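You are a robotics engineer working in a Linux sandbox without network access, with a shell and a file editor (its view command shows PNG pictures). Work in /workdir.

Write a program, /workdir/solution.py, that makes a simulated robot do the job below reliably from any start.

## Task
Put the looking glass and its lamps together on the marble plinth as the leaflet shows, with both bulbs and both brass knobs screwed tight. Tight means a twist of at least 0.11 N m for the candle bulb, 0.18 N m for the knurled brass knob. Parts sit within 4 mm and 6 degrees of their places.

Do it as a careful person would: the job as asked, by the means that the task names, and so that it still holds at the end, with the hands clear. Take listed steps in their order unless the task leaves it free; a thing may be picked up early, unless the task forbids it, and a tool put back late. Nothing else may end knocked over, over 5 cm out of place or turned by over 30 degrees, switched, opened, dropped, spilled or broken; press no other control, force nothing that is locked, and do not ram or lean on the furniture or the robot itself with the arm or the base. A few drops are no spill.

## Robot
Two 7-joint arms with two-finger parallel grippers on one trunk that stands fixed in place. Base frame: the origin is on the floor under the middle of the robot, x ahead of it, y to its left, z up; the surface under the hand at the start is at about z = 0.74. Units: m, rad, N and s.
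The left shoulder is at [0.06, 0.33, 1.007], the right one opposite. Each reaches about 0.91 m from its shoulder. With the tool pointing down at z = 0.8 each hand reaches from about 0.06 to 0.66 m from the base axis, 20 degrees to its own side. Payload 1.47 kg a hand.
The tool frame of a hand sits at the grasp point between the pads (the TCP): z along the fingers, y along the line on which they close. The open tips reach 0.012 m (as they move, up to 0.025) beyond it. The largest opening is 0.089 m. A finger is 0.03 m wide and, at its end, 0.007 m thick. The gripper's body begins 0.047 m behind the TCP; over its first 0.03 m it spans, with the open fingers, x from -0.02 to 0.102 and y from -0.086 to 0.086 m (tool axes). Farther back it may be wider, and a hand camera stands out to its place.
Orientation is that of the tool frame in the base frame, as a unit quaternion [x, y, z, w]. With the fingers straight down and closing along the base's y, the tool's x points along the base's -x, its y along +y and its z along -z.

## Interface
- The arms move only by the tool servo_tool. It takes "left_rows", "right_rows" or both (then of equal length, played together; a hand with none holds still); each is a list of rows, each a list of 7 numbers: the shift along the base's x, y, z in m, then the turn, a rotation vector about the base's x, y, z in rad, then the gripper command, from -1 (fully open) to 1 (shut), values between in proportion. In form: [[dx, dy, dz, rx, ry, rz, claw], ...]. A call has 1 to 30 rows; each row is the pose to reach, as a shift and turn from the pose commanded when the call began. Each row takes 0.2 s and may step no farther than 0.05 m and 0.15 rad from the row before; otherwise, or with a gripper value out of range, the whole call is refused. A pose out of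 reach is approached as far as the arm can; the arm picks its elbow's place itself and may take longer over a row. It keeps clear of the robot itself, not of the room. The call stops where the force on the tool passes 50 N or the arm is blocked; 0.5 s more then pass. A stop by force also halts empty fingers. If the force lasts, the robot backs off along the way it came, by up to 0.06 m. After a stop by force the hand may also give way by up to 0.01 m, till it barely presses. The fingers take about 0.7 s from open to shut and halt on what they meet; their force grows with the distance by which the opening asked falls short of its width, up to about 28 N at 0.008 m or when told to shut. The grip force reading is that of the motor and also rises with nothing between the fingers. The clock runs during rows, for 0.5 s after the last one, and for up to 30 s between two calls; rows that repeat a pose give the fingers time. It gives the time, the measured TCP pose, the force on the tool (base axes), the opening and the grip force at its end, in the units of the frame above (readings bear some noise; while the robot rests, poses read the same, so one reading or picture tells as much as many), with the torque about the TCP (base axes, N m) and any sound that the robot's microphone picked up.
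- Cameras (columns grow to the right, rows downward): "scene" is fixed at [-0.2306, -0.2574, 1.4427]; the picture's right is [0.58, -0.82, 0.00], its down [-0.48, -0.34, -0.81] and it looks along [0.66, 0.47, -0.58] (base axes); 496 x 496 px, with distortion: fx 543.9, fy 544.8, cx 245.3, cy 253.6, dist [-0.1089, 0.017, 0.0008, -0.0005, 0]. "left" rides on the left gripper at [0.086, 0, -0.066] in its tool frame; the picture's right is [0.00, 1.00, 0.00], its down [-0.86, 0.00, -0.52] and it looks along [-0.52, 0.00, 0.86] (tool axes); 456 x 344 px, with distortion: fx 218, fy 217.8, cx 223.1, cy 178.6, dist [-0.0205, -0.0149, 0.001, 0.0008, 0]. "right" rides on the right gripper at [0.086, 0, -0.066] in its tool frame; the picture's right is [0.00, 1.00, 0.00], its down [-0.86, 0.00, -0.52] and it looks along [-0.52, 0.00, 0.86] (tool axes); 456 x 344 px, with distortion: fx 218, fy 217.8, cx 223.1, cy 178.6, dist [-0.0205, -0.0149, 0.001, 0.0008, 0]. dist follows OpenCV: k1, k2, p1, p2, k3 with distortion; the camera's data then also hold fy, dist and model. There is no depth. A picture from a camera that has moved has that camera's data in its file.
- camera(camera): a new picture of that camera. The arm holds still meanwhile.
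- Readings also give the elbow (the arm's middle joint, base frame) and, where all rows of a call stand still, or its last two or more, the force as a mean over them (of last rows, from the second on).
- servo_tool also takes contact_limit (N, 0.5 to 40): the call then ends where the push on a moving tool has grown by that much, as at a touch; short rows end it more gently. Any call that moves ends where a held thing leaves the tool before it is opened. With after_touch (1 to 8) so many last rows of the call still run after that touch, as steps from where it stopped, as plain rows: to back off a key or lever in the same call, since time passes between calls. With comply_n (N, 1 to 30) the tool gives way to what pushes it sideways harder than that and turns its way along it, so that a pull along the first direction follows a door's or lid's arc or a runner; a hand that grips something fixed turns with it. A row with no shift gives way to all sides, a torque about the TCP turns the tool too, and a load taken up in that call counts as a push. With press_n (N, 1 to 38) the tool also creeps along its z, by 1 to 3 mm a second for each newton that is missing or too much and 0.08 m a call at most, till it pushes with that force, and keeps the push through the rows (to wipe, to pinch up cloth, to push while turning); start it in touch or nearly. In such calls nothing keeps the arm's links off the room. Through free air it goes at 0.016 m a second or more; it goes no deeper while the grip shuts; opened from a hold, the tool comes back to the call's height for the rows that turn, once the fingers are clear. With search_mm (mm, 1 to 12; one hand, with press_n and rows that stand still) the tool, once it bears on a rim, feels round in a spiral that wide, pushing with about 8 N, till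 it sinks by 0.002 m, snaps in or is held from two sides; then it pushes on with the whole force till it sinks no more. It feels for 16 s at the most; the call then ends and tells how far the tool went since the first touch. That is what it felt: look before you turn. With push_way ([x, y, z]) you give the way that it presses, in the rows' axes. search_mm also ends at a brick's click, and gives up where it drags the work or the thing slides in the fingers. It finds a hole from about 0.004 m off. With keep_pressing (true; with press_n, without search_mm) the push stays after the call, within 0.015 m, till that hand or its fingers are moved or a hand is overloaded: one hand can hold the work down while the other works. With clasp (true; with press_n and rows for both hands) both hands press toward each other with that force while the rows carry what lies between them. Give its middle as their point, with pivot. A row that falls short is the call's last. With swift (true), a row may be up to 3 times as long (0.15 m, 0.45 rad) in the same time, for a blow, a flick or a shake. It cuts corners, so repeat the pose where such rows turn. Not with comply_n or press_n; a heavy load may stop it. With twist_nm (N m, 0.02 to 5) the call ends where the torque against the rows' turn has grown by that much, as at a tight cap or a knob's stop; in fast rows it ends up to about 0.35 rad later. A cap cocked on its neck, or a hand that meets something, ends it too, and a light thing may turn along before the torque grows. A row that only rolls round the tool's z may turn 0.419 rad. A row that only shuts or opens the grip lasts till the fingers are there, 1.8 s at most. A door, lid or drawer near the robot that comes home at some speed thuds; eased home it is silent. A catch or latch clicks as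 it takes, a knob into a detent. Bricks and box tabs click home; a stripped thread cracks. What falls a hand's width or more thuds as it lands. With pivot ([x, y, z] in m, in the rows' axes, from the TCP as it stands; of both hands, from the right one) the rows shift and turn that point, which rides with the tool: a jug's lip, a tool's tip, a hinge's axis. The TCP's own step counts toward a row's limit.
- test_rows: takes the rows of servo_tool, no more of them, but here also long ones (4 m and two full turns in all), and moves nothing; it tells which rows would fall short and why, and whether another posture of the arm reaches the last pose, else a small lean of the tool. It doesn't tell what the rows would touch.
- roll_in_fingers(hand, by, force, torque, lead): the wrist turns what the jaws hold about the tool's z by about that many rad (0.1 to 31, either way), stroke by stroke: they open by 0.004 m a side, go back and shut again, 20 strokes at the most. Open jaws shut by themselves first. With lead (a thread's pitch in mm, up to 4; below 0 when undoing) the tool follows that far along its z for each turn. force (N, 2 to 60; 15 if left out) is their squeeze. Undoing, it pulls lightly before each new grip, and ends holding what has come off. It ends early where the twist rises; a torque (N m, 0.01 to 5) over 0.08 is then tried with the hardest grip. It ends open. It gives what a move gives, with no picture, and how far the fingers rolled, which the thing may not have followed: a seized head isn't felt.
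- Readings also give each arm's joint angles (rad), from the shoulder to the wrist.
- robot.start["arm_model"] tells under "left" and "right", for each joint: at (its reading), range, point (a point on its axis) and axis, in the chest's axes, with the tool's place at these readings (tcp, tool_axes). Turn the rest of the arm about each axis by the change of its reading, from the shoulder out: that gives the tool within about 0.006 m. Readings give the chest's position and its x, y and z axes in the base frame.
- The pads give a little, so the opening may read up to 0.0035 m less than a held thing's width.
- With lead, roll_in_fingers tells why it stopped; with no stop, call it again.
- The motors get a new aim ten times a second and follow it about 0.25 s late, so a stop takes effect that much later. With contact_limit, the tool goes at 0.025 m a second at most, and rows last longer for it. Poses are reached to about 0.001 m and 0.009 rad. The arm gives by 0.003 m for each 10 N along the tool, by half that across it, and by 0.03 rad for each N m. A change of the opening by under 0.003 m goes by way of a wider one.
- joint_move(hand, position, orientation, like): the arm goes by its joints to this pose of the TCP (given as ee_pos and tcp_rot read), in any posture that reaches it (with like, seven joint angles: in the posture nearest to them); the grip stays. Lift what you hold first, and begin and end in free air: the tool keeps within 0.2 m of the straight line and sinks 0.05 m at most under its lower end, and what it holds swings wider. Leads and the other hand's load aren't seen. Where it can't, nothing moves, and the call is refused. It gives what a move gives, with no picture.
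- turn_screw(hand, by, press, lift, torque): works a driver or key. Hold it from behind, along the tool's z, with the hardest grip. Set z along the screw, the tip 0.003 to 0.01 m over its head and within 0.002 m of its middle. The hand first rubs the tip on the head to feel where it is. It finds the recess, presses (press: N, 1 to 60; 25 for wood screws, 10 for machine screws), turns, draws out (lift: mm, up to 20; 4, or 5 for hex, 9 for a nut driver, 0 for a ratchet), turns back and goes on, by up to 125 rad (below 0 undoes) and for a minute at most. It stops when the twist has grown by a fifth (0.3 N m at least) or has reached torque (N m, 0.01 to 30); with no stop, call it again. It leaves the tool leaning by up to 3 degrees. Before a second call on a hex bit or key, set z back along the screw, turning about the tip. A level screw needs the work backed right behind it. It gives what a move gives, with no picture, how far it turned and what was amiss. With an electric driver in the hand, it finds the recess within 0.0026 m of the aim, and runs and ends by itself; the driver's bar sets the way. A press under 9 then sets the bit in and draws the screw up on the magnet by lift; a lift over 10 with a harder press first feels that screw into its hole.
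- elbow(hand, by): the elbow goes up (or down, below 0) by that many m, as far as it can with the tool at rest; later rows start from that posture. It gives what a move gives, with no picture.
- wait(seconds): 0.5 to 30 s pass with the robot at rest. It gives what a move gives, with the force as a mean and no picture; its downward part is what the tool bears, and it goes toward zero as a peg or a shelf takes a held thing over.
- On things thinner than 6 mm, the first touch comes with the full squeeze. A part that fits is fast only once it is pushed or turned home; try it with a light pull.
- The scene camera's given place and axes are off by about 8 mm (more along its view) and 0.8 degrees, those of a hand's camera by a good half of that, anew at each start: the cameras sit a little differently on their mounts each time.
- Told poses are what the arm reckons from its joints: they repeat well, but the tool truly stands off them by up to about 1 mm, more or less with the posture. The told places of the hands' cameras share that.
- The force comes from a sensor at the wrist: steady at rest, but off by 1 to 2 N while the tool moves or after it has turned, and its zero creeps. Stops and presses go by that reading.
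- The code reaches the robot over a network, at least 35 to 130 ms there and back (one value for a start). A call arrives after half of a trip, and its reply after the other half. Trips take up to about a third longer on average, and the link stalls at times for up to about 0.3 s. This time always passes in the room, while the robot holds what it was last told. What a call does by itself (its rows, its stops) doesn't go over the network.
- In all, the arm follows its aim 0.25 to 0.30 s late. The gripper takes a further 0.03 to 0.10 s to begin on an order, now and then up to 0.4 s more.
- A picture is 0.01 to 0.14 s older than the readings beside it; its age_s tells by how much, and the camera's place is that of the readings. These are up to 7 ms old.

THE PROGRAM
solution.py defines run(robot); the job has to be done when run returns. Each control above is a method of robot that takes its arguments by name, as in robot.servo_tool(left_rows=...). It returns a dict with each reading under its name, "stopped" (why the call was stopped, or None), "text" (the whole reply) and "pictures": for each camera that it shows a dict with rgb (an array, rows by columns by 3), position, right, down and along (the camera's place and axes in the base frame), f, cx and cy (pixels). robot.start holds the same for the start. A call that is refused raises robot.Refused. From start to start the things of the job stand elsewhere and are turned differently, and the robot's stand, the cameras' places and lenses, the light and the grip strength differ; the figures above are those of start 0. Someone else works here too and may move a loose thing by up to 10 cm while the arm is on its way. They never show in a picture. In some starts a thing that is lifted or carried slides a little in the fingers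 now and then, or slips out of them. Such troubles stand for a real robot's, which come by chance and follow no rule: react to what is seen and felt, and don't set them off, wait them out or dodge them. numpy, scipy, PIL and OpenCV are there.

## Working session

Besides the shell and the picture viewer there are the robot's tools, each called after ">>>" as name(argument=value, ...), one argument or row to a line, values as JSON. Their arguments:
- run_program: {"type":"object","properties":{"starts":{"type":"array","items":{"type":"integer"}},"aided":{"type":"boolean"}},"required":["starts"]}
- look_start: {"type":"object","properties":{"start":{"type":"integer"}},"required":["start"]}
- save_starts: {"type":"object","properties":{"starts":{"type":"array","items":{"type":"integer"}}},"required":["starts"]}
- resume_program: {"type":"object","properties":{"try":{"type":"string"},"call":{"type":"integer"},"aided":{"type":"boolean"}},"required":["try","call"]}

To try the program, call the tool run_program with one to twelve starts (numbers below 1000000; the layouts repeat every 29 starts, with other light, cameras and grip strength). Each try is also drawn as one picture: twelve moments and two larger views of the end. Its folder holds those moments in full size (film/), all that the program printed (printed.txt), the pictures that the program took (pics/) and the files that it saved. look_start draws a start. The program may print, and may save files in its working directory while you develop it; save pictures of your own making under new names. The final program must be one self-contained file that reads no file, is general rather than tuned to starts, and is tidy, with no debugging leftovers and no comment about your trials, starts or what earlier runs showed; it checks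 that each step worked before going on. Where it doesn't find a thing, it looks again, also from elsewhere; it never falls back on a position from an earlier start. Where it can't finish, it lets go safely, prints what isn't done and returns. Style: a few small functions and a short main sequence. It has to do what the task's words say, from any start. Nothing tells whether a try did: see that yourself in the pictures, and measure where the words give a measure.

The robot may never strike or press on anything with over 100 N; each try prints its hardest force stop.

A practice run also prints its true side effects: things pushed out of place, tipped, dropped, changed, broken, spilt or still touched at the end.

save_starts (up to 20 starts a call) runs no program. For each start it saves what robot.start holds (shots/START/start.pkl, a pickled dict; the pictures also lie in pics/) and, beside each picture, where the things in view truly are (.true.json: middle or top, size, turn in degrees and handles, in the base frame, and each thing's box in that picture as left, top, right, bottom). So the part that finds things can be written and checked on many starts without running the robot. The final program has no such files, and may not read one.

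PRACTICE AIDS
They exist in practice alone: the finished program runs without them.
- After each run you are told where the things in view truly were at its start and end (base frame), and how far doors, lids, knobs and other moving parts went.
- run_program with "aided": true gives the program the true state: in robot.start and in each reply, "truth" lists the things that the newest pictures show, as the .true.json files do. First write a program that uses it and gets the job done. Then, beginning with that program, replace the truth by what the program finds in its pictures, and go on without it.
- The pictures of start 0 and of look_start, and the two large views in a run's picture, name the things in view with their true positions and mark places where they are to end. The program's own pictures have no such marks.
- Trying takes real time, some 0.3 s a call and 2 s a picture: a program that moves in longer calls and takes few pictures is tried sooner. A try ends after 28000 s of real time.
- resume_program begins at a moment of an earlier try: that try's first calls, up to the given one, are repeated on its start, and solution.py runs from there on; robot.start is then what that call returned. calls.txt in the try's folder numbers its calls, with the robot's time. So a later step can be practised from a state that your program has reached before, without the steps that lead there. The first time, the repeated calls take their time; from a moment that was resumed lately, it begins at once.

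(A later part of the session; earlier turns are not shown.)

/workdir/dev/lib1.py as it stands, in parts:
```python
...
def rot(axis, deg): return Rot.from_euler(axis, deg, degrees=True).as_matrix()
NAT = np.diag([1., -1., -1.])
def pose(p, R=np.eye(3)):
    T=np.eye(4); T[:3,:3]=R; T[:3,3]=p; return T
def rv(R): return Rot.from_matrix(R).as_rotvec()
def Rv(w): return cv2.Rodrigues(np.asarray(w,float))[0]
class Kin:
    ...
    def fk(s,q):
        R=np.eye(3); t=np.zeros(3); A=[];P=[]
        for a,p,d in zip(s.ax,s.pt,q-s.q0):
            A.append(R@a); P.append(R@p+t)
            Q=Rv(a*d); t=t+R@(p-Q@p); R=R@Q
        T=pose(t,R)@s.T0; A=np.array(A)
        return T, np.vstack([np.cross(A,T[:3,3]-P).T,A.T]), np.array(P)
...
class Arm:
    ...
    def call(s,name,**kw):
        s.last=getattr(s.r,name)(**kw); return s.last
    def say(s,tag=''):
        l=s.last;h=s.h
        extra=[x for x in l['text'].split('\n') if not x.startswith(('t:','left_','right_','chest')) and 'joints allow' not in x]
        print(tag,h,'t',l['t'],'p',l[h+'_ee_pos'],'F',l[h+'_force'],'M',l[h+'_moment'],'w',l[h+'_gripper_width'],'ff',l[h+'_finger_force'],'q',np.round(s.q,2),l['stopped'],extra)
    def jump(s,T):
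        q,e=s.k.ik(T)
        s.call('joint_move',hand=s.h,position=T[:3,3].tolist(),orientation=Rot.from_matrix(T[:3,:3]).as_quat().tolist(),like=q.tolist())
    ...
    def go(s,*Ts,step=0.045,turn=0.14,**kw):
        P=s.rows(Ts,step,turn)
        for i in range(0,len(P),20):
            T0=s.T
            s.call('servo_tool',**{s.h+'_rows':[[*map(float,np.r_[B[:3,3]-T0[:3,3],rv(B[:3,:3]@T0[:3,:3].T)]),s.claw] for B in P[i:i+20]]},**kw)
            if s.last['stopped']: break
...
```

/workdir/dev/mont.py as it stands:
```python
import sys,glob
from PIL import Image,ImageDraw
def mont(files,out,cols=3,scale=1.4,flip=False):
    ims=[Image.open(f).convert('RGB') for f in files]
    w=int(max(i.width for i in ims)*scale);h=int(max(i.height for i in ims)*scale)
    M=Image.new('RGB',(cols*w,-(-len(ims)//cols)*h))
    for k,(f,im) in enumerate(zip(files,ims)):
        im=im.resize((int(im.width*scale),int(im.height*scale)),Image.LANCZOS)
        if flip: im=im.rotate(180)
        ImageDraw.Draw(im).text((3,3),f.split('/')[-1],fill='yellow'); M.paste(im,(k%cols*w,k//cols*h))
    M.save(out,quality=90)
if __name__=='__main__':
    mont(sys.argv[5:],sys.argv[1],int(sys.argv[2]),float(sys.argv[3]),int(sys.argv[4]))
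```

>>> run_program(
  starts=[0,3],
  aided=true,
)

```text
start 0: the program ran to its end; ended at 59 s after 39 calls; force stops 0; side effects: none; picture: runs/004_start0/film.png
truly, at the start (base frame, m): frosted lamp shade middle [0.326, 0.123, 0.805], turned -113.0 degrees; grooved post middle [0.375, 0.568, 0.758], turned -90.0 degrees; frosted lamp shade middle [0.413, 0.0, 0.805], turned 95.0 degrees; grooved post middle [0.375, 0.498, 0.758], turned -90.0 degrees; two-sided mirror pane middle [0.535, 0.503, 0.823], turned -90.0 degrees; top rail middle [0.36, 0.276, 0.756], turned 102.0 degrees; candle bulb middle [0.546, 0.178, 0.794], turned 65.0 degrees; knurled brass knob middle [0.391, -0.141, 0.762], turned -78.0 degrees; candle bulb middle [0.269, -0.183, 0.786], turned -145.0 degrees; knurled brass knob middle [0.46, -0.083, 0.762], turned -58.0 degrees; marble plinth middle [0.465, 0.218, 0.778], turned -90.0 degrees; green felt board middle [0.405, 0.218, 0.756], turned -90.0 degrees; looking glass leaflet middle [0.719, 0.194, 0.873], turned -96.0 degrees
truly, at the end (base frame, m): frosted lamp shade middle [0.326, 0.123, 0.805], turned -113.0 degrees; grooved post middle [0.375, 0.568, 0.758], turned -90.0 degrees; frosted lamp shade middle [0.413, 0.0, 0.805], turned 95.0 degrees; grooved post middle [0.375, 0.498, 0.758], turned -90.0 degrees; two-sided mirror pane middle [0.535, 0.503, 0.823], turned -90.0 degrees; top rail middle [0.36, 0.276, 0.756], turned 102.0 degrees; candle bulb middle [0.546, 0.178, 0.794], turned 65.0 degrees; knurled brass knob middle [0.391, -0.141, 0.762], turned -78.0 degrees; candle bulb middle [0.269, -0.183, 0.786], turned -145.0 degrees; knurled brass knob middle [0.46, -0.083,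 0.762], turned -58.0 degrees; marble plinth middle [0.465, 0.218, 0.778], turned -90.0 degrees; green felt board middle [0.405, 0.218, 0.756], turned -90.0 degrees; looking glass leaflet middle [0.719, 0.194, 0.873], turned -96.0 degrees
e []
2.9 left t 22.4 p [0.3996, 0.0995, 0.9701] F [-0.2, -0.2, -0.3] M [0.04, -0.02, -0.01] w 0.0889 ff 0.0 q [ 0.61 -0.2  -0.01  2.24 -0.    1.09 -0.97] None []
2.5 left t 25.6 p [0.36, 0.1, 1.0497] F [-0.1, -0.3, -0.5] M [0.05, -0.03, 0.01] w 0.0889 ff 0.1 q [ 0.78 -0.6   0.03  2.46 -0.35  1.    0.96] None []
1.3 left t 27.5 p [0.3596, 0.3004, 1.0496] F [-0.1, -0.4, -0.9] M [0.07, -0.06, 0.02] w 0.0889 ff 0.0 q [ 0.13 -1.01  0.    2.71 -0.06  1.02  0.16] None []
1.6 left t 29.5 p [0.3599, 0.5201, 1.0499] F [0.2, -0.6, -0.9] M [0.09, -0.02, 0.03] w 0.0889 ff 0.0 q [-0.69 -0.71 -0.03  2.54  0.32  1.   -0.84] None []
1.8 left t 32.0 p [0.5784, 0.5013, 1.0496] F [-0.2, -0.2, -0.3] M [0.04, -0.03, 0.01] w 0.0889 ff 0.0 q [-0.39 -0.07  0.02  2.03  0.22  0.78 -0.5 ] None []
1.3 left t 33.7 p [0.5784, 0.3208, 1.0496] F [0.1, 0.1, -0.5] M [-0.02, -0.01, -0.02] w 0.0889 ff 0.0 q [ 0.01 -0.18  0.01  2.15 -0.01  0.73  0.02] None []
1.1 left t 35.2 p [0.5784, 0.14, 1.0494] F [0.0, -0.1, -0.5] M [0.0, -0.01, -0.02] w 0.0889 ff 0.0 q [ 0.36 -0.05  0.04  2.   -0.23  0.79  0.53] None []
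2.0 right t 40.5 p [0.3594, -0.3301, 1.0493] F [-0.4, 0.2, 0.2] M [-0.16, -0.04, -0.07] w 0.0889 ff 0.1 q [ 0.   -1.03 -0.    2.71  0.    1.01 -0.  ] None []
1.5 right t 42.5 p [0.5804, -0.3196, 1.0499] F [-0.5, 0.2, 0.5] M [-0.17, -0.05, -0.07] w 0.0889 ff 0.1 q [ 0.   -0.17  0.02  2.15 -0.01  0.73  0.02] None []
1.9 right t 44.7 p [0.5798, -0.1615, 1.0499] F [-0.2, 0.1, 0.5] M [-0.15, -0.01, -0.07] w 0.0889 ff 0.0 q [ 0.34 -0.07  0.02  2.03 -0.22  0.78  0.48] None []
1.1 right t 46.1 p [0.5798, -0.0008, 1.0504] F [-0.5, 0.3, 0.3] M [-0.16, -0.06, -0.07] w 0.0889 ff 0.1 q [ 0.62  0.2   0.02  1.69 -0.33  0.93  0.79] None []
1.6 right t 48.4 p [0.3603, 0.0302, 1.0499] F [-0.1, 0.1, 0.3] M [-0.16, 0.0, -0.08] w 0.0889 ff 0.0 q [ 0.99 -0.22  0.04  2.13 -0.42  1.03  1.22] None []
1.2 right t 50.0 p [0.3605, -0.1501, 1.0498] F [-0.3, 0.5, 0.5] M [-0.21, 0.0, -0.09] w 0.0889 ff 0.0 q [ 0.66 -0.73  0.02  2.55 -0.3   1.    0.81] None []
2.3 right t 52.9 p [0.401, 0.0499, 0.9701] F [-0.1, 0.2, 0.2] M [-0.11, -0.04, -0.03] w 0.0889 ff 0.1 q [ 0.8   0.13  0.04  1.87 -0.01  1.14 -0.72] None []
2.7 right t 57.1 p [0.4005, -0.1502, 0.9702] F [0.0, 0.1, 0.3] M [-0.1, -0.02, -0.04] w 0.0889 ff 0.0 q [ 0.48 -0.28  0.    2.33  0.    1.1   2.06] None []
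1.6 right t 59.2 p [0.381, -0.0498, 1.0001] F [0.0, 0.0, 0.1] M [-0.05, -0.02, -0.02] w 0.0889 ff 0.1 q [ 0.55 -0.17  0.16  2.12  0.03  1.18  3.05] None []

start 3: the program ran to its end; ended at 49 s after 39 calls; force stops 0; side effects: none; picture: runs/004_start3/film.png
truly, at the start (base frame, m): frosted lamp shade middle [0.514, -0.304, 0.766], turned 172.0 degrees; grooved post middle [0.525, 0.518, 0.758], turned -90.0 degrees; frosted lamp shade middle [0.621, -0.113, 0.805], turned -117.0 degrees; grooved post middle [0.525, 0.448, 0.758], turned -90.0 degrees; two-sided mirror pane middle [0.685, 0.453, 0.823], turned -90.0 degrees; top rail middle [0.461, 0.16, 0.756], turned -35.0 degrees; candle bulb middle [0.695, 0.153, 0.794], turned -107.0 degrees; knurled brass knob middle [0.492, 0.026, 0.762], turned -132.0 degrees; candle bulb middle [0.743, -0.106, 0.758], turned -78.0 degrees; knurled brass knob middle [0.504, -0.111, 0.762], turned 154.0 degrees; green felt board middle [0.555, 0.168, 0.756], turned -90.0 degrees; marble plinth middle [0.615, 0.168, 0.778], turned -90.0 degrees
truly, at the end (base frame, m): frosted lamp shade middle [0.514, -0.304, 0.766], turned 172.0 degrees; grooved post middle [0.525, 0.518, 0.758], turned -90.0 degrees; frosted lamp shade middle [0.621, -0.113, 0.805], turned -117.0 degrees; grooved post middle [0.525, 0.448, 0.758], turned -90.0 degrees; two-sided mirror pane middle [0.685, 0.453, 0.823], turned -90.0 degrees; top rail middle [0.461, 0.16, 0.756], turned -35.0 degrees; candle bulb middle [0.695, 0.153, 0.794], turned -107.0 degrees; knurled brass knob middle [0.492, 0.026, 0.762], turned -132.0 degrees; candle bulb middle [0.743, -0.106, 0.758], turned -78.0 degrees; knurled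 brass knob middle [0.504, -0.111, 0.762], turned 154.0 degrees; green felt board middle [0.555, 0.168, 0.756], turned -90.0 degrees; marble plinth middle [0.615, 0.168, 0.778], turned -90.0 degrees
]
1.4 left t 20.6 p [0.36, 0.3001, 1.0503] F [0.0, 0.5, 0.5] M [0.06, 0.07, -0.12] w 0.0888 ff 0.0 q [ 0.13 -1.01  0.    2.7  -0.06  1.02  0.16] None []
1.6 left t 22.6 p [0.3603, 0.5204, 1.0498] F [-0.2, 0.6, 0.0] M [0.06, 0.01, -0.11] w 0.0888 ff 0.1 q [-0.69 -0.7  -0.03  2.53  0.31  1.   -0.84] None []
1.1 left t 24.2 p [0.5804, 0.4997, 1.05] F [0.2, 0.7, 0.1] M [0.04, 0.08, -0.14] w 0.0888 ff 0.1 q [-0.39 -0.06  0.02  2.02  0.21  0.79 -0.48] None []
1.2 left t 25.7 p [0.5797, 0.3197, 1.05] F [0.2, 0.6, 0.0] M [0.05, 0.09, -0.12] w 0.0888 ff 0.1 q [ 0.02 -0.17  0.    2.15 -0.02  0.73  0.04] None []
1.0 left t 27.1 p [0.5804, 0.1399, 1.0503] F [0.1, 0.9, 0.1] M [0.03, 0.09, -0.12] w 0.0888 ff 0.0 q [ 0.36 -0.04  0.04  1.99 -0.23  0.8   0.53] None []
2.0 right t 31.3 p [0.3606, -0.3296, 1.0496] F [2.1, -0.1, 3.0] M [0.04, 0.39, 0.03] w 0.0888 ff 0.0 q [ 0.   -1.02  0.    2.71 -0.    1.02  0.01] None ['the left forearm leant on something, up to 7 N', 'stops so far: 1']
1.9 right t 33.3 p [0.5805, -0.3198, 1.05] F [2.2, -0.4, 3.4] M [0.08, 0.43, 0.05] w 0.0888 ff 0.0 q [-0.   -0.17  0.02  2.14 -0.01  0.73  0.03] None ['the left forearm leant on something, up to 5 N', 'stops so far: 1']
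1.3 right t 34.6 p [0.5798, -0.1595, 1.0495] F [2.1, -0.3, 3.5] M [0.06, 0.44, 0.05] w 0.0888 ff 0.1 q [ 0.32 -0.06  0.04  2.02 -0.21  0.78  0.48] None ['stops so far: 1']
1.7 right t 36.0 p [0.5796, 0.0003, 1.0495] F [2.3, -0.4, 3.5] M [0.07, 0.46, 0.06] w 0.0888 ff 0.1 q [ 0.62  0.2   0.03  1.68 -0.33  0.93  0.8 ] None ['the left forearm leant on something, up to 6 N', 'stops so far: 1']
1.5 right t 37.5 p [0.3595, 0.03, 1.0504] F [2.4, -0.4, 3.4] M [0.06, 0.46, 0.05] w 0.0888 ff 0.0 q [ 0.98 -0.22  0.05  2.13 -0.42  1.03  1.21] None ['the left forearm leant on something, up to 4 N', 'stops so far: 1']
1.8 right t 39.8 p [0.3603, -0.1491, 1.0499] F [2.2, -0.6, 3.5] M [0.08, 0.45, 0.06] w 0.0888 ff 0.1 q [ 0.67 -0.73  0.02  2.55 -0.3   1.    0.81] None ['stops so far: 1']
2.4 right t 43.1 p [0.4001, 0.0493, 0.9699] F [1.5, -0.5, 2.7] M [0.09, 0.18, 0.02] w 0.0888 ff 0.1 q [ 0.79  0.13  0.05  1.87 -0.    1.14 -0.73] None ['stops so far: 1']
3.0 right t 47.0 p [0.4004, -0.1506, 0.9701] F [1.5, -0.3, 2.6] M [0.08, 0.19, 0.02] w 0.0888 ff 0.2 q [ 0.47 -0.28  0.01  2.33  0.    1.1   2.05] None ['stops so far: 1']
1.6 right t 49.0 p [0.38, -0.0499, 1.0004] F [0.8, -0.5, 1.2] M [0.09, 0.1, 0.01] w 0.0888 ff 0.2 q [ 0.57 -0.17  0.14  2.13  0.03  1.18  3.05] None ['stops so far: 1']
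```

```bash
cd /workdir; head -3 runs/004_start3/printed.txt | cut -c1-250; tail -3 runs/004_start3/printed.txt | cut -c1-100; ls runs/004_start3/film; cat runs/004_start3/calls.txt | sed -n 19,23p
```

```text
1.2 left t 6.1 p [0.3804, 0.1999, 0.9996] F [-0.1, -0.4, -0.1] M [0.02, -0.01, 0.03] w 0.0888 ff 0.1 q [ 0.4  -0.44 -0.02  2.37 -0.    1.21 -2.92] None []
4.2 left t 12.1 p [0.4, 0.2999, 0.9704] F [-0.1, 0.3, 0.1] M [0.04, 0.03, -0.04] w 0.0888 ff 0.0 q [ 0.04 -0.44  0.04  2.46  0.02  1.12  1.64] None []
2.6 left t 15.9 p [0.4003, 0.1002, 0.9702] F [0.1, 0.6, 0.0] M [-0.01, 0.04, -0.05] w 0.0888 ff 0.1 q [ 0.62 -0.2  -0.03  2.24 -0.01  1.1  -0.97] None []
2.4 right t 43.1 p [0.4001, 0.0493, 0.9699] F [1.5, -0.5, 2.7] M [0.09, 0.18, 0.02] w 0.0888 ff 0.1 
3.0 right t 47.0 p [0.4004, -0.1506, 0.9701] F [1.5, -0.3, 2.6] M [0.08, 0.19, 0.02] w 0.0888 ff 0.2
1.6 right t 49.0 p [0.38, -0.0499, 1.0004] F [0.8, -0.5, 1.2] M [0.09, 0.1, 0.01] w 0.0888 ff 0.2 q 
00_0s.png
01_6s.png
02_12s.png
03_12s.png
04_19s.png
05_24s.png
06_30s.png
07_35s.png
08_40s.png
09_40s.png
10_47s.png
11_49s.png
19 27.1 s joint_move
20 27.2 s camera
21 29.7 s joint_move
22 31.3 s joint_move
23 31.4 s camera
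```

View /workdir/runs/004_start3/film.png

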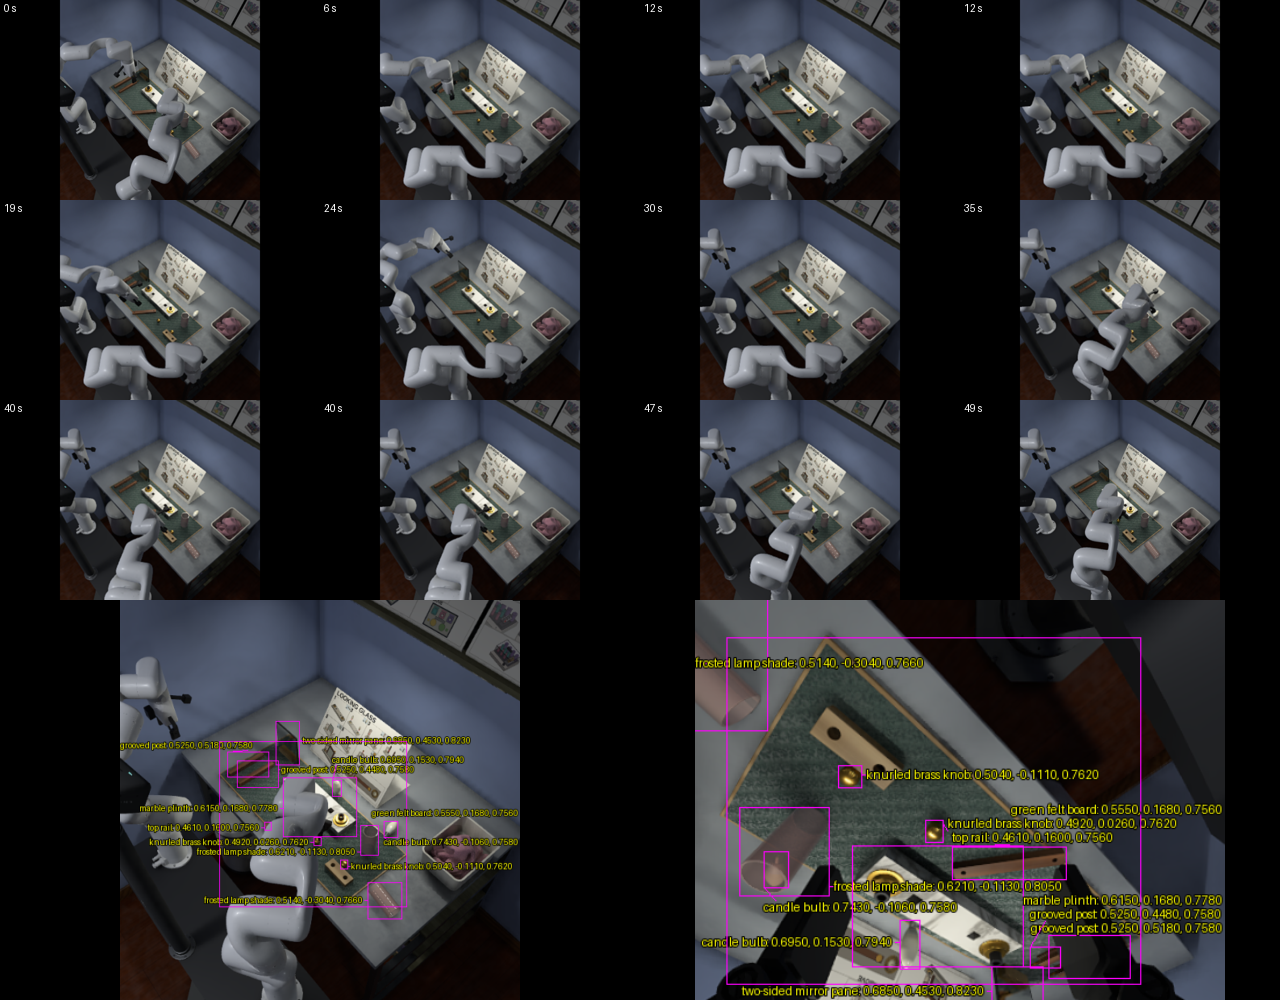

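```bash
cd /workdir; python dev/mont.py v/a.jpg 5 0.85 0 $(ls runs/004_start3/pics/*.png | tail -n +4)
```

```text
(no output)
```

View /workdir/v/a.jpg

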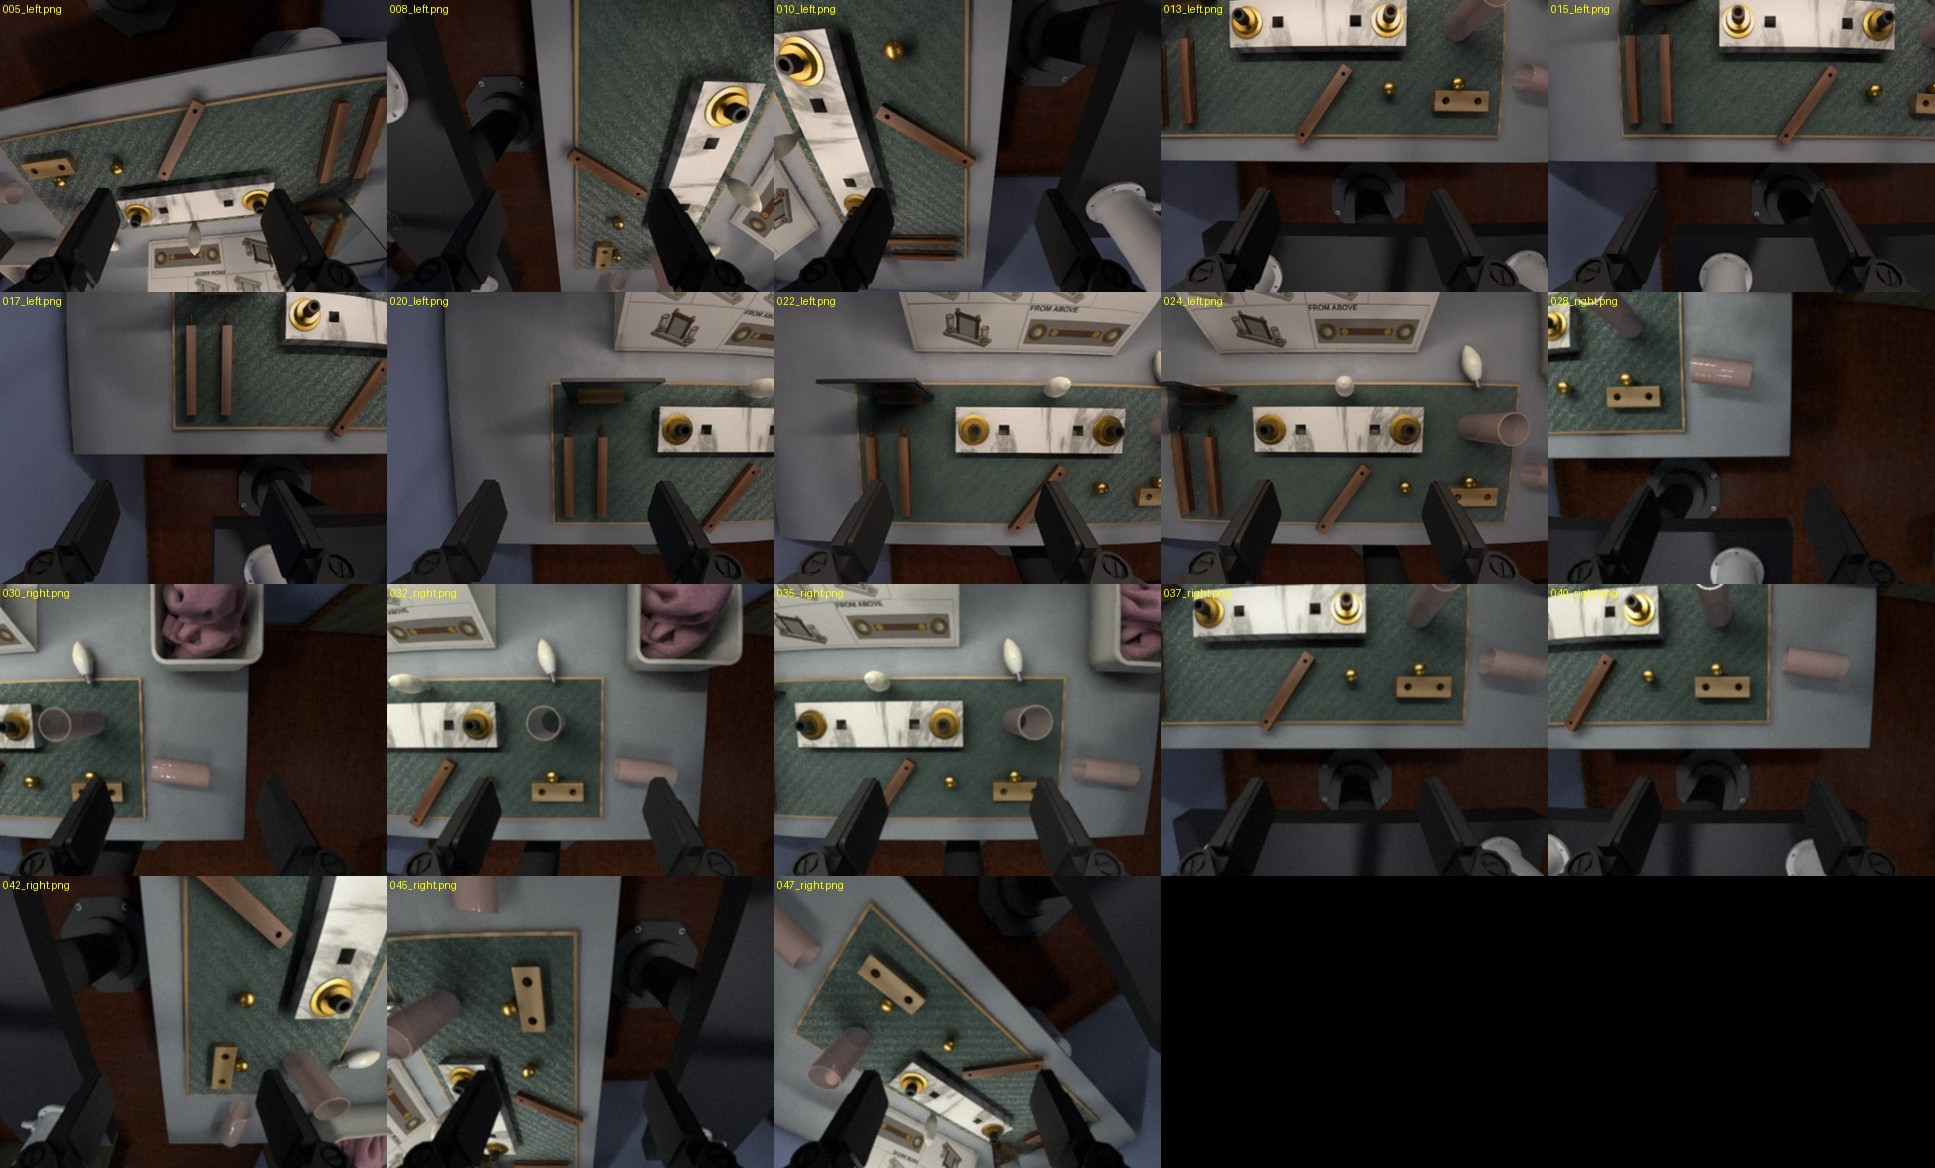

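```bash
cd /workdir; cat > dev/vis0.py <<'E'
import sys; sys.path.insert(0,'/workdir/dev')
from lib1 import *
from scipy.optimize import least_squares
import itertools
def twist(x): return pose(x[:3],Rv(x[3:]))
class View:
    def __init__(s,pic,hand):
        s.rgb=pic['rgb']; s.hand=hand
        s.told=pose(pic['position'],Rot.from_matrix(np.c_[pic['right'],pic['down'],pic['along']]).as_matrix()); s.C=s.told
        s.K=np.array([[pic['f'],0,pic['cx']],[0,pic['fy'],pic['cy']],[0,0,1]]); s.dist=np.array(pic['dist'],float)
    def project(s,P):
        c=(np.asarray(P)-s.C[:3,3])@s.C[:3,:3]; z=np.maximum(c[...,2],1e-3)
        x=c[...,0]/z;y=c[...,1]/z;r=np.minimum(x*x+y*y,2.6);k1,k2,p1,p2,_=s.dist
        g=1+k1*r+k2*r*r
        return np.stack([(x*g+2*p1*x*y+p2*(r+2*x*x))*s.K[0,0]+s.K[0,2],(y*g+p1*(r+2*y*y)+2*p2*x*y)*s.K[1,1]+s.K[1,2]],-1)
    def rays(s,uv):
        n=cv2.undistortPointsIter(np.asarray(uv,float).reshape(-1,1,2),s.K,s.dist,None,None,(3,30,1e-6))[:,0]
        return np.c_[n,np.ones(len(n))]
    def onz(s,uv,z):
        d=s.rays(uv)@s.C[:3,:3].T; return s.C[:3,3]+d*((z-s.C[2,3])/d[:,2])[:,None]
    def ortho(s,P,img=None):
        uv=s.project(P).astype(np.float32)
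        return cv2.remap(s.rgb if img is None else img,uv[...,0],uv[...,1],cv2.INTER_CUBIC)
def matches(V,res=0.00125,S=12):
    xs=np.arange(0.2,0.76,res);ys=np.arange(-0.32,0.66,res)
    P=np.stack([*np.meshgrid(xs,ys,indexing='ij'),np.full((len(xs),len(ys)),0.748)],-1)
    O=[]
    for v in V:
        o=v.ortho(P).astype(np.float32); b=cv2.GaussianBlur(o,(0,0),2)
        m=(b[...,1]>1.06*b[...,0])&(b[...,1]>0.97*b[...,2])&(b[...,1]>25)
        g=np.log(o.mean(2)+10); g=cv2.GaussianBlur(g,(0,0),0.8)-cv2.GaussianBlur(g,(0,0),3)
        O.append((g,cv2.erode(m.astype(np.uint8),np.ones((37,37)))))
    M=[];H=16
    for a,b in itertools.combinations(range(len(V)),2):
        m=O[a][1]&O[b][1]; A=[];B=[]
        for i,j in np.argwhere(m[::16,::16])*16:
            if min(i,j)<H+S or i+H+S>=len(xs) or j+H+S>=len(ys): continue
            c=cv2.matchTemplate(O[b][0][i-H-S:i+H+S+1,j-H-S:j+H+S+1],O[a][0][i-H:i+H+1,j-H:j+H+1],cv2.TM_CCOEFF_NORMED)
            u,w=np.unravel_index(c.argmax(),c.shape)
            if c[u,w]<0.5 or min(u,w)==0 or max(u,w)==2*S: continue
            du=(c[u-1,w]-c[u+1,w])/2/(c[u-1,w]+c[u+1,w]-2*c[u,w]); dw=(c[u,w-1]-c[u,w+1])/2/(c[u,w-1]+c[u,w+1]-2*c[u,w])
            A.append(P[i,j]);B.append(P[i,j]+[(u+du-S)*res,(w+dw-S)*res,0])
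        if len(A)>2: M.append((a,b,V[a].project(np.array(A)),V[b].project(np.array(B))))
    return M
def calib(V,M,intr=False,pv=False,verbose=True):
    K0=V[0].K.copy();d0=V[0].dist.copy()
    def app(x):
        for i,v in enumerate(V):
            k=0 if v.hand=='left' else 1
            v.C=v.told@twist(x[6*k:6*k+6])
            if intr: v.K=K0+np.array([[x[13+4*k],0,x[14+4*k]],[0,x[13+4*k],x[15+4*k]],[0,0,0]])*100; v.dist=d0+[x[16+4*k],0,0,0,0]
            if pv: v.C=pose(v.C[:3,3]+x[21+6*i:24+6*i],Rv(x[24+6*i:27+6*i])@v.C[:3,:3])
    R={}
    def f(x):
        app(x); z=0.748+x[12]
        return np.r_[np.concatenate([(V[a].onz(A,z)-V[b].onz(B,z))[:,:2].ravel() for a,b,A,B in M])*1000,x[:21],x[21:]*200]
    r=least_squares(f,np.zeros(21+6*len(V)*pv),loss='soft_l1',f_scale=0.3,x_scale=1e-3,max_nfev=25)
    app(r.x)
    if verbose: print('n',len(r.fun),'med',np.median(abs(r.fun)).round(3),(r.x[:13]*1000).round(2),(r.x[13:21]*100).round(2))
    return r.x
if __name__=='__main__':
    for d in sys.argv[1:]:
        D=pickle.load(open(d+'/survey.pkl','rb'))
        V=[View(l['pic'],l['hand']) for l in D['log']]
        t=time.time();M=matches(V);print(time.time()-t)
        calib(V,M); M=matches(V,S=4); M=[(a,b,A[::3],B[::3]) for a,b,A,B in M]; calib(V,M)
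        x=calib(V,M,pv=True); print((x[21:].reshape(-1,6)*1000).round(1).T)
        calib(V,M,intr=True)
E
python dev/vis0.py runs/004_start0 runs/004_start3
```

```text
3.5249409675598145
n 2307 med 0.232 [ 0.3   2.32  0.43 -1.46 -1.17  2.59  1.94 -4.74 -3.84  3.39 -8.47 -8.05  0.34] [0. 0. 0. 0. 0. 0. 0. 0.]
n 865 med 0.209 [ 0.4   2.29  0.36 -1.58 -1.27  2.43  1.93 -4.74 -3.87  3.48 -8.45 -8.12  0.32] [0. 0. 0. 0. 0. 0. 0. 0.]
n 973 med 0.086 [ 0.74  2.15 -0.26 -1.88 -2.29  2.88  1.89 -4.77 -4.02  3.04 -8.59 -8.17  0.98] [ 0.  0. -0.  0. -0. -0. -0.  0.]
[[ 0.6 -0.1  0.2 -0.4  0.5  0.4  0.2 -0.3 -0.1 -0.  -0.1 -0.5 -0.1  0.2  0.4 -0.3 -0.1 -0.4]
 [-0.5  0.2 -0.2 -0.7 -0.  -0.2  0.   0.   0.2  0.   0.3 -0.   0.4 -0.2 -0.2  0.5  0.2  0.3]
 [ 0.2 -0.1 -0.   0.1  0.3  0.4 -0.1  0.1 -0.7  0.3 -0.5 -0.3  0.1 -0.  -0.2  0.1  0.3  0.1]
 [ 0.5 -1.6  0.9  0.4 -0.2  0.3 -0.1  0.3 -0.1 -0.1  0.   0.  -1.3  0.9  0.9  0.  -0.2  0.1]
 [-0.7 -0.2 -0.8 -1.2  0.2  0.1 -0.2 -1.4 -0.5 -0.7  0.1 -0.7  0.6 -0.   0.1 -1.5 -0.6 -1.1]
 [ 0.2  0.6  0.5 -0.4 -0.3 -0.9 -0.4  0.3  0.4 -0.   0.2  0.1 -1.  -0.8  0.   0.4  0.7  0.2]]
n 865 med 0.196 [-0.52  1.29  1.77  2.76 -2.37  2.93  2.34 -6.33 -6.23  3.96 -9.33 -7.94 -0.14] [-0.71 -0.81 -1.46  0.16  1.66  0.03 -0.95 -0.05]
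4.789605617523193
n 2921 med 0.428 [-1.59  2.9  -0.95 -2.72 -3.82 -0.95  3.87 -1.66  0.96  0.4  -0.19  3.14  0.79] [0. 0. 0. 0. 0. 0. 0. 0.]
n 1051 med 0.409 [-1.61  2.78 -1.08 -3.07 -3.75 -1.08  3.97 -1.62  0.95  0.56 -0.32  2.88  0.81] [0. 0. 0. 0. 0. 0. 0. 0.]
n 1159 med 0.116 [  1.83   2.09  -1.81  -5.55 -11.43  -2.17   3.43  -0.1    0.32   0.76  -0.25   4.87   2.34] [-0. -0. -0. -0.  0.  0.  0. -0.]
[[ 1.1 -0.3  0.7 -0.   0.6  1.   0.1  0.5 -0.5 -0.4 -0.9 -0.5 -0.1  0.1  0.2 -0.4 -0.1 -0.8]
 [-0.  -0.6  0.  -0.3  0.3 -0.7 -0.8  0.4  0.2  0.1  0.4  0.4 -0.1  0.  -0.4  1.2 -0.2  0.2]
 [ 0.2 -0.2  0.4 -0.2 -0.8  0.3  0.8  0.2 -0.  -0.3  0.3  0.1 -0.7  0.5 -0.4 -0.9  0.3  0.2]
 [-0.4 -0.4 -0.1  0.7  0.3  0.1 -0.3 -0.2 -0.2  0.6  0.3  0.5 -0.1  0.8  1.1  0.3  0.   0.4]
 [-0.3 -0.1  0.4 -0.3 -0.3 -0.3  0.3 -0.3  0.4 -0.5 -0.3  0.4  1.5 -0.2  0.4  0.5  3.   3.6]
 [ 0.1  0.6  0.  -0.  -0.6  0.2 -0.   0.  -0.2 -1.2 -0.1  0.3 -0.1 -0.1 -0.1  0.8  1.9  0.1]]
n 1051 med 0.382 [-1.89  4.43 -3.15 -7.59 -4.57 -1.02  3.28 -2.34  0.05  0.99 -2.23  3.24  0.99] [ 0.75 -0.35  1.97  0.07  0.52 -0.84 -0.55  0.02]
```

```bash
cd /workdir; cat >> dev/vis0.py <<'E'
def calibj(V,M,D,verbose=True,zfree=True):
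    K={h:Kin(D['start'],h) for h in('left','right')}
    Js=[K[l['hand']].fk(l['q']) for l in D['log']]
    Rs=[(V[a].rays(A),V[b].rays(B)) for a,b,A,B in M]
    def app(x):
        for v,(T,J,_) in zip(V,Js):
            k=0 if v.hand=='left' else 1
            e=J@x[13+7*k:20+7*k]
            E=pose(T[:3,3]+e[:3],Rv(e[3:])@T[:3,:3])@np.linalg.inv(T)
            v.C=E@v.told@twist(x[6*k:6*k+6]); v.E=E
    def onz(v,r,z):
        d=r@v.C[:3,:3].T; return v.C[:2,3]+d[:,:2]*((z-v.C[2,3])/d[:,2])[:,None]
    def f(x):
        app(x); z=0.748+x[12]*zfree
        return np.r_[np.concatenate([(onz(V[a],A,z)-onz(V[b],B,z)).ravel() for (a,b,_,_),(A,B) in zip(M,Rs)])*1000,x[:13],x[13:]*200]
    r=least_squares(f,np.zeros(27),loss='soft_l1',f_scale=0.3,x_scale=1e-3,max_nfev=40); app(r.x)
    if verbose: print('J med',np.median(abs(r.fun)).round(3),(r.x[:13]*1000).round(2),(r.x[13:]*1000).round(1))
    return r.x
E
cat > dev/t2.py <<'E'
from vis0 import *
for d in sys.argv[1:]:
    D=pickle.load(open(d+'/survey.pkl','rb'))
    V=[View(l['pic'],l['hand']) for l in D['log']]
    print([l['pic']['age_s'] for l in D['log']])
    for h in ['left','right']:
        A=np.array([np.r_[(X:=np.linalg.inv(l['T'])@v.told)[:3,3],rv(X[:3,:3])] for l,v in zip(D['log'],V) if v.hand==h]); print(A.std(0)*1000)
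    calib(V,matches(V)); M=matches(V,S=4); calibj(V,M,D)
E
python dev/t2.py runs/004_start0 runs/004_start3
```

```text
[0.047, 0.036, 0.023, 0.019, 0.046, 0.046, 0.039, 0.025, 0.035, 0.044, 0.038, 0.021, 0.047, 0.03, 0.044, 0.04, 0.04, 0.04]
[0.8945 1.0867 0.2807 0.9489 1.8856 0.693 ]
[0.4613 0.6206 0.2213 1.3442 1.1474 1.2576]
n 2307 med 0.232 [ 0.3   2.32  0.43 -1.46 -1.17  2.59  1.94 -4.74 -3.84  3.39 -8.47 -8.05  0.34] [0. 0. 0. 0. 0. 0. 0. 0.]
J med 0.152 [ 0.41  2.03  0.57 -1.82 -1.7   2.89  2.02 -4.95 -3.86  3.39 -8.74 -7.87 -0.17] [ 0.1  1.4 -0.4 -1.7 -0.6 -0.1  0.5 -0.9  2.5  0.7 -2.3 -0.1 -0.3 -0.7]
[0.104, 0.1, 0.098, 0.091, 0.121, 0.105, 0.105, 0.115, 0.095, 0.115, 0.103, 0.099, 0.102, 0.115, 0.12, 0.09, 0.092, 0.119]
[0.9608 0.7301 0.3393 1.5067 1.6279 1.1377]
[0.4524 0.5066 0.1479 0.939  0.9506 0.6345]
n 2921 med 0.428 [-1.59  2.9  -0.95 -2.72 -3.82 -0.95  3.87 -1.66  0.96  0.4  -0.19  3.14  0.79] [0. 0. 0. 0. 0. 0. 0. 0.]
J med 0.271 [ -0.95  -0.49   0.74 -10.05  -5.11  -1.73   3.86  -1.35   0.17   1.02  -0.63   4.61   0.09] [-0.2  0.6  0.2 -5.   0.3  3.8 -0.2 -2.5  3.   2.4 -1.1  0.4 -0.8 -2.3]
```

```bash
cd /workdir; cat >> dev/lib1.py <<'E'
def quiet():
    import sys; sys.stdout=open('log.txt','w',buffering=1)
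E
cat > dev/survey_main.py <<'E'
def run(robot):
    quiet()
    L,R=Arm(robot,'left'),Arm(robot,'right')
    log=[]
    def shot(a,p,yaw,tilt,go=False):
        T=pose(p,rot('z',yaw)@rot('y',-tilt)@NAT)
        t=time.time()
        try: (a.go if go else a.jump)(T)
        except robot.Refused as e: print('refused',p,yaw,tilt,e); return
        a.say(f'{time.time()-t:.1f}'); a.call('wait',seconds=0.5)
        c=a.shot(); log.append(dict(hand=a.h,pic=c['pictures'][a.h],T=a.T,q=a.q,w=a.last[a.h+'_gripper_width'],truth=c.get('truth')))
    R.go(pose([0.36,-0.25,1.08],R.T[:3,:3])); R.jump(pose([0.42,-0.48,1.08],NAT)); R.say('park')
    shot(L,[0.42,0.2,1.0],170,0)
    shot(L,[0.44,0.3,0.97],90,0)
    shot(L,[0.44,0.1,0.97],-90,0)
    for p in [(0.42,0.1),(0.42,0.3),(0.42,0.52),(0.60,0.5),(0.60,0.32),(0.60,0.14)]:
        shot(L,[*p,1.06],0,25 if p[0]>.5 else 15)
    L.jump(pose([0.42,0.52,1.08],NAT)); L.say('park')
    for p in [(0.42,-0.33),(0.60,-0.32),(0.60,-0.16),(0.60,0.0),(0.42,0.03),(0.42,-0.15)]:
        shot(R,[*p,1.06],0,25 if p[0]>.5 else 15)
    shot(R,[0.44,0.1,0.97],90,0)
    shot(R,[0.44,-0.05,0.97],-90,0)
    shot(R,[0.42,0.05,1.0],180,0)
    pickle.dump(dict(log=log,start=robot.start),open('survey.pkl','wb'))
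E
cat dev/lib1.py dev/survey_main.py > solution.py
```

```text
(no output)
```

>>> run_program(
  starts=[0,3],
  aided=true,
)

```text
start 0: the program ran to its end; ended at 81 s after 57 calls; force stops 0; side effects: none; picture: runs/005_start0/film.png
truly, at the start (base frame, m): frosted lamp shade middle [0.326, 0.123, 0.805], turned -113.0 degrees; grooved post middle [0.375, 0.568, 0.758], turned -90.0 degrees; frosted lamp shade middle [0.413, 0.0, 0.805], turned 95.0 degrees; grooved post middle [0.375, 0.498, 0.758], turned -90.0 degrees; two-sided mirror pane middle [0.535, 0.503, 0.823], turned -90.0 degrees; top rail middle [0.36, 0.276, 0.756], turned 102.0 degrees; candle bulb middle [0.546, 0.178, 0.794], turned 65.0 degrees; knurled brass knob middle [0.391, -0.141, 0.762], turned -78.0 degrees; candle bulb middle [0.269, -0.183, 0.786], turned -145.0 degrees; knurled brass knob middle [0.46, -0.083, 0.762], turned -58.0 degrees; marble plinth middle [0.465, 0.218, 0.778], turned -90.0 degrees; green felt board middle [0.405, 0.218, 0.756], turned -90.0 degrees; looking glass leaflet middle [0.719, 0.194, 0.873], turned -96.0 degrees
truly, at the end (base frame, m): frosted lamp shade middle [0.326, 0.123, 0.805], turned -113.0 degrees; grooved post middle [0.375, 0.568, 0.758], turned -90.0 degrees; frosted lamp shade middle [0.413, 0.0, 0.805], turned 95.0 degrees; grooved post middle [0.375, 0.498, 0.758], turned -90.0 degrees; two-sided mirror pane middle [0.535, 0.503, 0.823], turned -90.0 degrees; top rail middle [0.36, 0.276, 0.756], turned 102.0 degrees; candle bulb middle [0.546, 0.178, 0.794], turned 65.0 degrees; knurled brass knob middle [0.391, -0.141, 0.762], turned -78.0 degrees; candle bulb middle [0.269, -0.183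, 0.786], turned -145.0 degrees; knurled brass knob middle [0.46, -0.083, 0.762], turned -58.0 degrees; marble plinth middle [0.465, 0.218, 0.778], turned -90.0 degrees; green felt board middle [0.405, 0.218, 0.756], turned -90.0 degrees; looking glass leaflet middle [0.719, 0.194, 0.873], turned -96.0 degrees

start 3: the program ran to its end; ended at 73 s after 57 calls; force stops 0; side effects: none; picture: runs/005_start3/film.png
truly, at the start (base frame, m): frosted lamp shade middle [0.514, -0.304, 0.766], turned 172.0 degrees; grooved post middle [0.525, 0.518, 0.758], turned -90.0 degrees; frosted lamp shade middle [0.621, -0.113, 0.805], turned -117.0 degrees; grooved post middle [0.525, 0.448, 0.758], turned -90.0 degrees; two-sided mirror pane middle [0.685, 0.453, 0.823], turned -90.0 degrees; top rail middle [0.461, 0.16, 0.756], turned -35.0 degrees; candle bulb middle [0.695, 0.153, 0.794], turned -107.0 degrees; knurled brass knob middle [0.492, 0.026, 0.762], turned -132.0 degrees; candle bulb middle [0.743, -0.106, 0.758], turned -78.0 degrees; knurled brass knob middle [0.504, -0.111, 0.762], turned 154.0 degrees; green felt board middle [0.555, 0.168, 0.756], turned -90.0 degrees; marble plinth middle [0.615, 0.168, 0.778], turned -90.0 degrees
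truly, at the end (base frame, m): frosted lamp shade middle [0.514, -0.304, 0.766], turned 172.0 degrees; grooved post middle [0.525, 0.518, 0.758], turned -90.0 degrees; frosted lamp shade middle [0.621, -0.113, 0.805], turned -117.0 degrees; grooved post middle [0.525, 0.448, 0.758], turned -90.0 degrees; two-sided mirror pane middle [0.685, 0.453, 0.823], turned -90.0 degrees; top rail middle [0.461, 0.16, 0.756], turned -35.0 degrees; candle bulb middle [0.695, 0.153, 0.794], turned -107.0 degrees; knurled brass knob middle [0.492, 0.026, 0.762], turned -132.0 degrees; candle bulb middle [0.743, -0.106, 0.758], turned -78.0 degrees; knurled brass knob middle [0.504, -0.111, 0.762], turned 154.0 degrees; green felt board middle [0.555, 0.168, 0.756], turned -90.0 degrees; marble plinth middle [0.615, 0.168, 0.778], turned -90.0 degrees
```

```bash
cd /workdir; grep -h leant runs/005*/log.txt | head -3; python dev/t2.py runs/005_start0 runs/005_start3
```

```text
[0.047, 0.026, 0.026, 0.026, 0.049, 0.042, 0.045, 0.021, 0.048, 0.027, 0.023, 0.047, 0.023, 0.026, 0.022, 0.029, 0.015, 0.044]
[0.8796 0.9757 0.25   1.4289 0.9056 0.704 ]
[0.4071 0.5463 0.1007 1.2819 1.687  0.7651]
n 2029 med 0.215 [ 0.14  2.31  0.25 -1.9  -0.74  2.68  2.18 -4.25 -3.68  4.9  -9.46 -8.23  0.5 ] [0. 0. 0. 0. 0. 0. 0. 0.]
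J med 0.174 [  0.35   1.49   1.26  -2.62  -1.78   3.66   1.55  -5.02  -3.54   3.48  -5.91 -12.83  -0.7 ] [ 1.3  0.4 -1.1 -1.6 -0.8 -0.3  1.7 -0.5  1.9 -0.4 -0.6 -0.3 -1.6  5.3]
[0.116, 0.091, 0.121, 0.109, 0.118, 0.108, 0.093, 0.091, 0.093, 0.089, 0.099, 0.111, 0.101, 0.114, 0.104, 0.106, 0.104, 0.089]
[0.9568 0.7363 0.3306 1.4886 1.4245 0.9544]
[0.4914 0.5368 0.126  1.6713 1.6624 0.5592]
n 3125 med 0.262 [ 0.03  2.33 -1.74 -4.8  -7.61 -2.8   3.88 -1.22  0.08  0.59  0.11  2.56  1.73] [0. 0. 0. 0. 0. 0. 0. 0.]
J med 0.2 [ 0.28  0.84 -0.94 -7.98 -7.55 -6.55  3.69 -1.17  0.55  1.09  0.48  2.66  0.16] [ 6.2  3.6 -4.  -2.7 -2.1  0.5 -0.8 -1.7  1.4  1.3  1.   0.9 -1.2 -0.5]
```

```bash
cd /workdir; cat > dev/t3.py <<'E'
from vis0 import *
for d in sys.argv[1:]:
    D=pickle.load(open(d+'/survey.pkl','rb'))
    V=[View(l['pic'],l['hand']) for l in D['log']]
    K={h:Kin(D['start'],h) for h in('left','right')}
    for l,v in zip(D['log'],V):
        X=np.linalg.inv(l['T'])@v.told; F=K[v.hand].fk(l['q'])[0]; Y=np.linalg.inv(F)@v.told
        print(v.hand[0],l['T'][:3,3].round(2),l['T'][:3,0].round(1),(X[:3,3]*1000).round(1),(rv(X[:3,:3])*1000).round(0),'| fk',(Y[:3,3]*1000).round(1),((F[:3,3]-l['T'][:3,3])*1000).round(1))
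E
python dev/t3.py runs/005_start3
```

```text
l [0.42 0.2  1.  ] [-1.   0.2 -0. ] [ 87.7  -0.8 -65.9] [-427. -427. 1525.] | fk [ 87.8  -0.8 -65.1] [ 0.1 -0.1  0.9]
l [0.44 0.3  0.97] [ 0.  1. -0.] [ 85.6  -1.2 -66.1] [-428. -424. 1527.] | fk [ 85.9  -1.4 -66.2] [ 0.1 -0.2 -0.3]
l [0.44 0.1  0.97] [ 0. -1. -0.] [ 86.9   1.3 -65.9] [-425. -427. 1526.] | fk [ 87.    1.2 -65.9] [-0.1  0.2  0.2]
l [0.42 0.1  1.06] [1.  0.  0.3] [ 85.    0.3 -66.4] [-425. -424. 1528.] | fk [ 84.7   1.2 -66.2] [0.2 0.9 0.2]
l [0.42 0.3  1.06] [ 1.  -0.   0.3] [ 84.9   0.5 -66.5] [-425. -424. 1528.] | fk [ 84.8   0.  -66.8] [ 0.1 -0.3 -0.2]
l [0.42 0.52 1.06] [ 1.  -0.   0.3] [ 84.8   0.2 -66.2] [-426. -422. 1527.] | fk [ 84.7   1.5 -66.7] [ 0.2  1.  -0.4]
l [0.6  0.5  1.06] [ 0.9 -0.   0.4] [ 85.    0.8 -67. ] [-423. -424. 1528.] | fk [ 84.9   0.5 -66.8] [ 0.1 -0.2  0.2]
l [0.6  0.32 1.06] [ 0.9 -0.   0.4] [ 85.1   0.5 -66.4] [-425. -425. 1527.] | fk [ 84.6   0.2 -66.4] [ 0.5 -0.4  0.2]
l [0.6  0.14 1.06] [ 0.9 -0.   0.4] [ 85.3   0.5 -66.5] [-428. -424. 1528.] | fk [ 84.7   1.5 -66.4] [0.4 0.7 0.4]
r [ 0.42 -0.33  1.06] [ 1.  -0.   0.3] [ 86.1   0.7 -67.3] [-425. -423. 1528.] | fk [ 85.6   0.9 -67. ] [0.4 0.1 0.4]
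r [ 0.6  -0.32  1.06] [ 0.9 -0.   0.4] [ 86.4   0.8 -67.5] [-425. -424. 1527.] | fk [ 85.9   1.6 -66.8] [0.3 0.7 0.7]
r [ 0.6  -0.16  1.06] [ 0.9 -0.   0.4] [ 86.2   0.7 -67.5] [-425. -424. 1527.] | fk [ 85.7   0.8 -67.1] [0.4 0.1 0.5]
r [ 0.6  -0.    1.06] [0.9 0.  0.4] [ 86.1   0.5 -67.6] [-424. -423. 1527.] | fk [ 86.2   1.8 -67. ] [-0.2  1.3  0.4]
r [0.42 0.03 1.06] [1.  0.  0.3] [ 86.1   0.7 -67.4] [-427. -424. 1527.] | fk [ 86.2   1.6 -67.3] [-0.2  0.7  0.1]
r [ 0.42 -0.15  1.06] [1.  0.  0.3] [ 85.9   0.6 -67.3] [-425. -423. 1528.] | fk [ 86.    1.  -67.1] [-0.1  0.4  0.1]
r [0.44 0.1  0.97] [-0.  1.  0.] [ 85.7  -0.7 -67.2] [-429. -426. 1528.] | fk [ 85.   -0.7 -67. ] [-0.1  0.7  0.2]
r [ 0.44 -0.05  0.97] [ 0. -1.  0.] [ 87.3   0.7 -67.5] [-423. -426. 1527.] | fk [ 87.4   0.7 -67.2] [0.1 0.  0.2]
r [0.42 0.05 1.  ] [-1.  0.  0.] [ 87.   -0.5 -67.3] [-426. -428. 1527.] | fk [ 87.4  -0.9 -66.8] [0.5 0.5 0.5]
```

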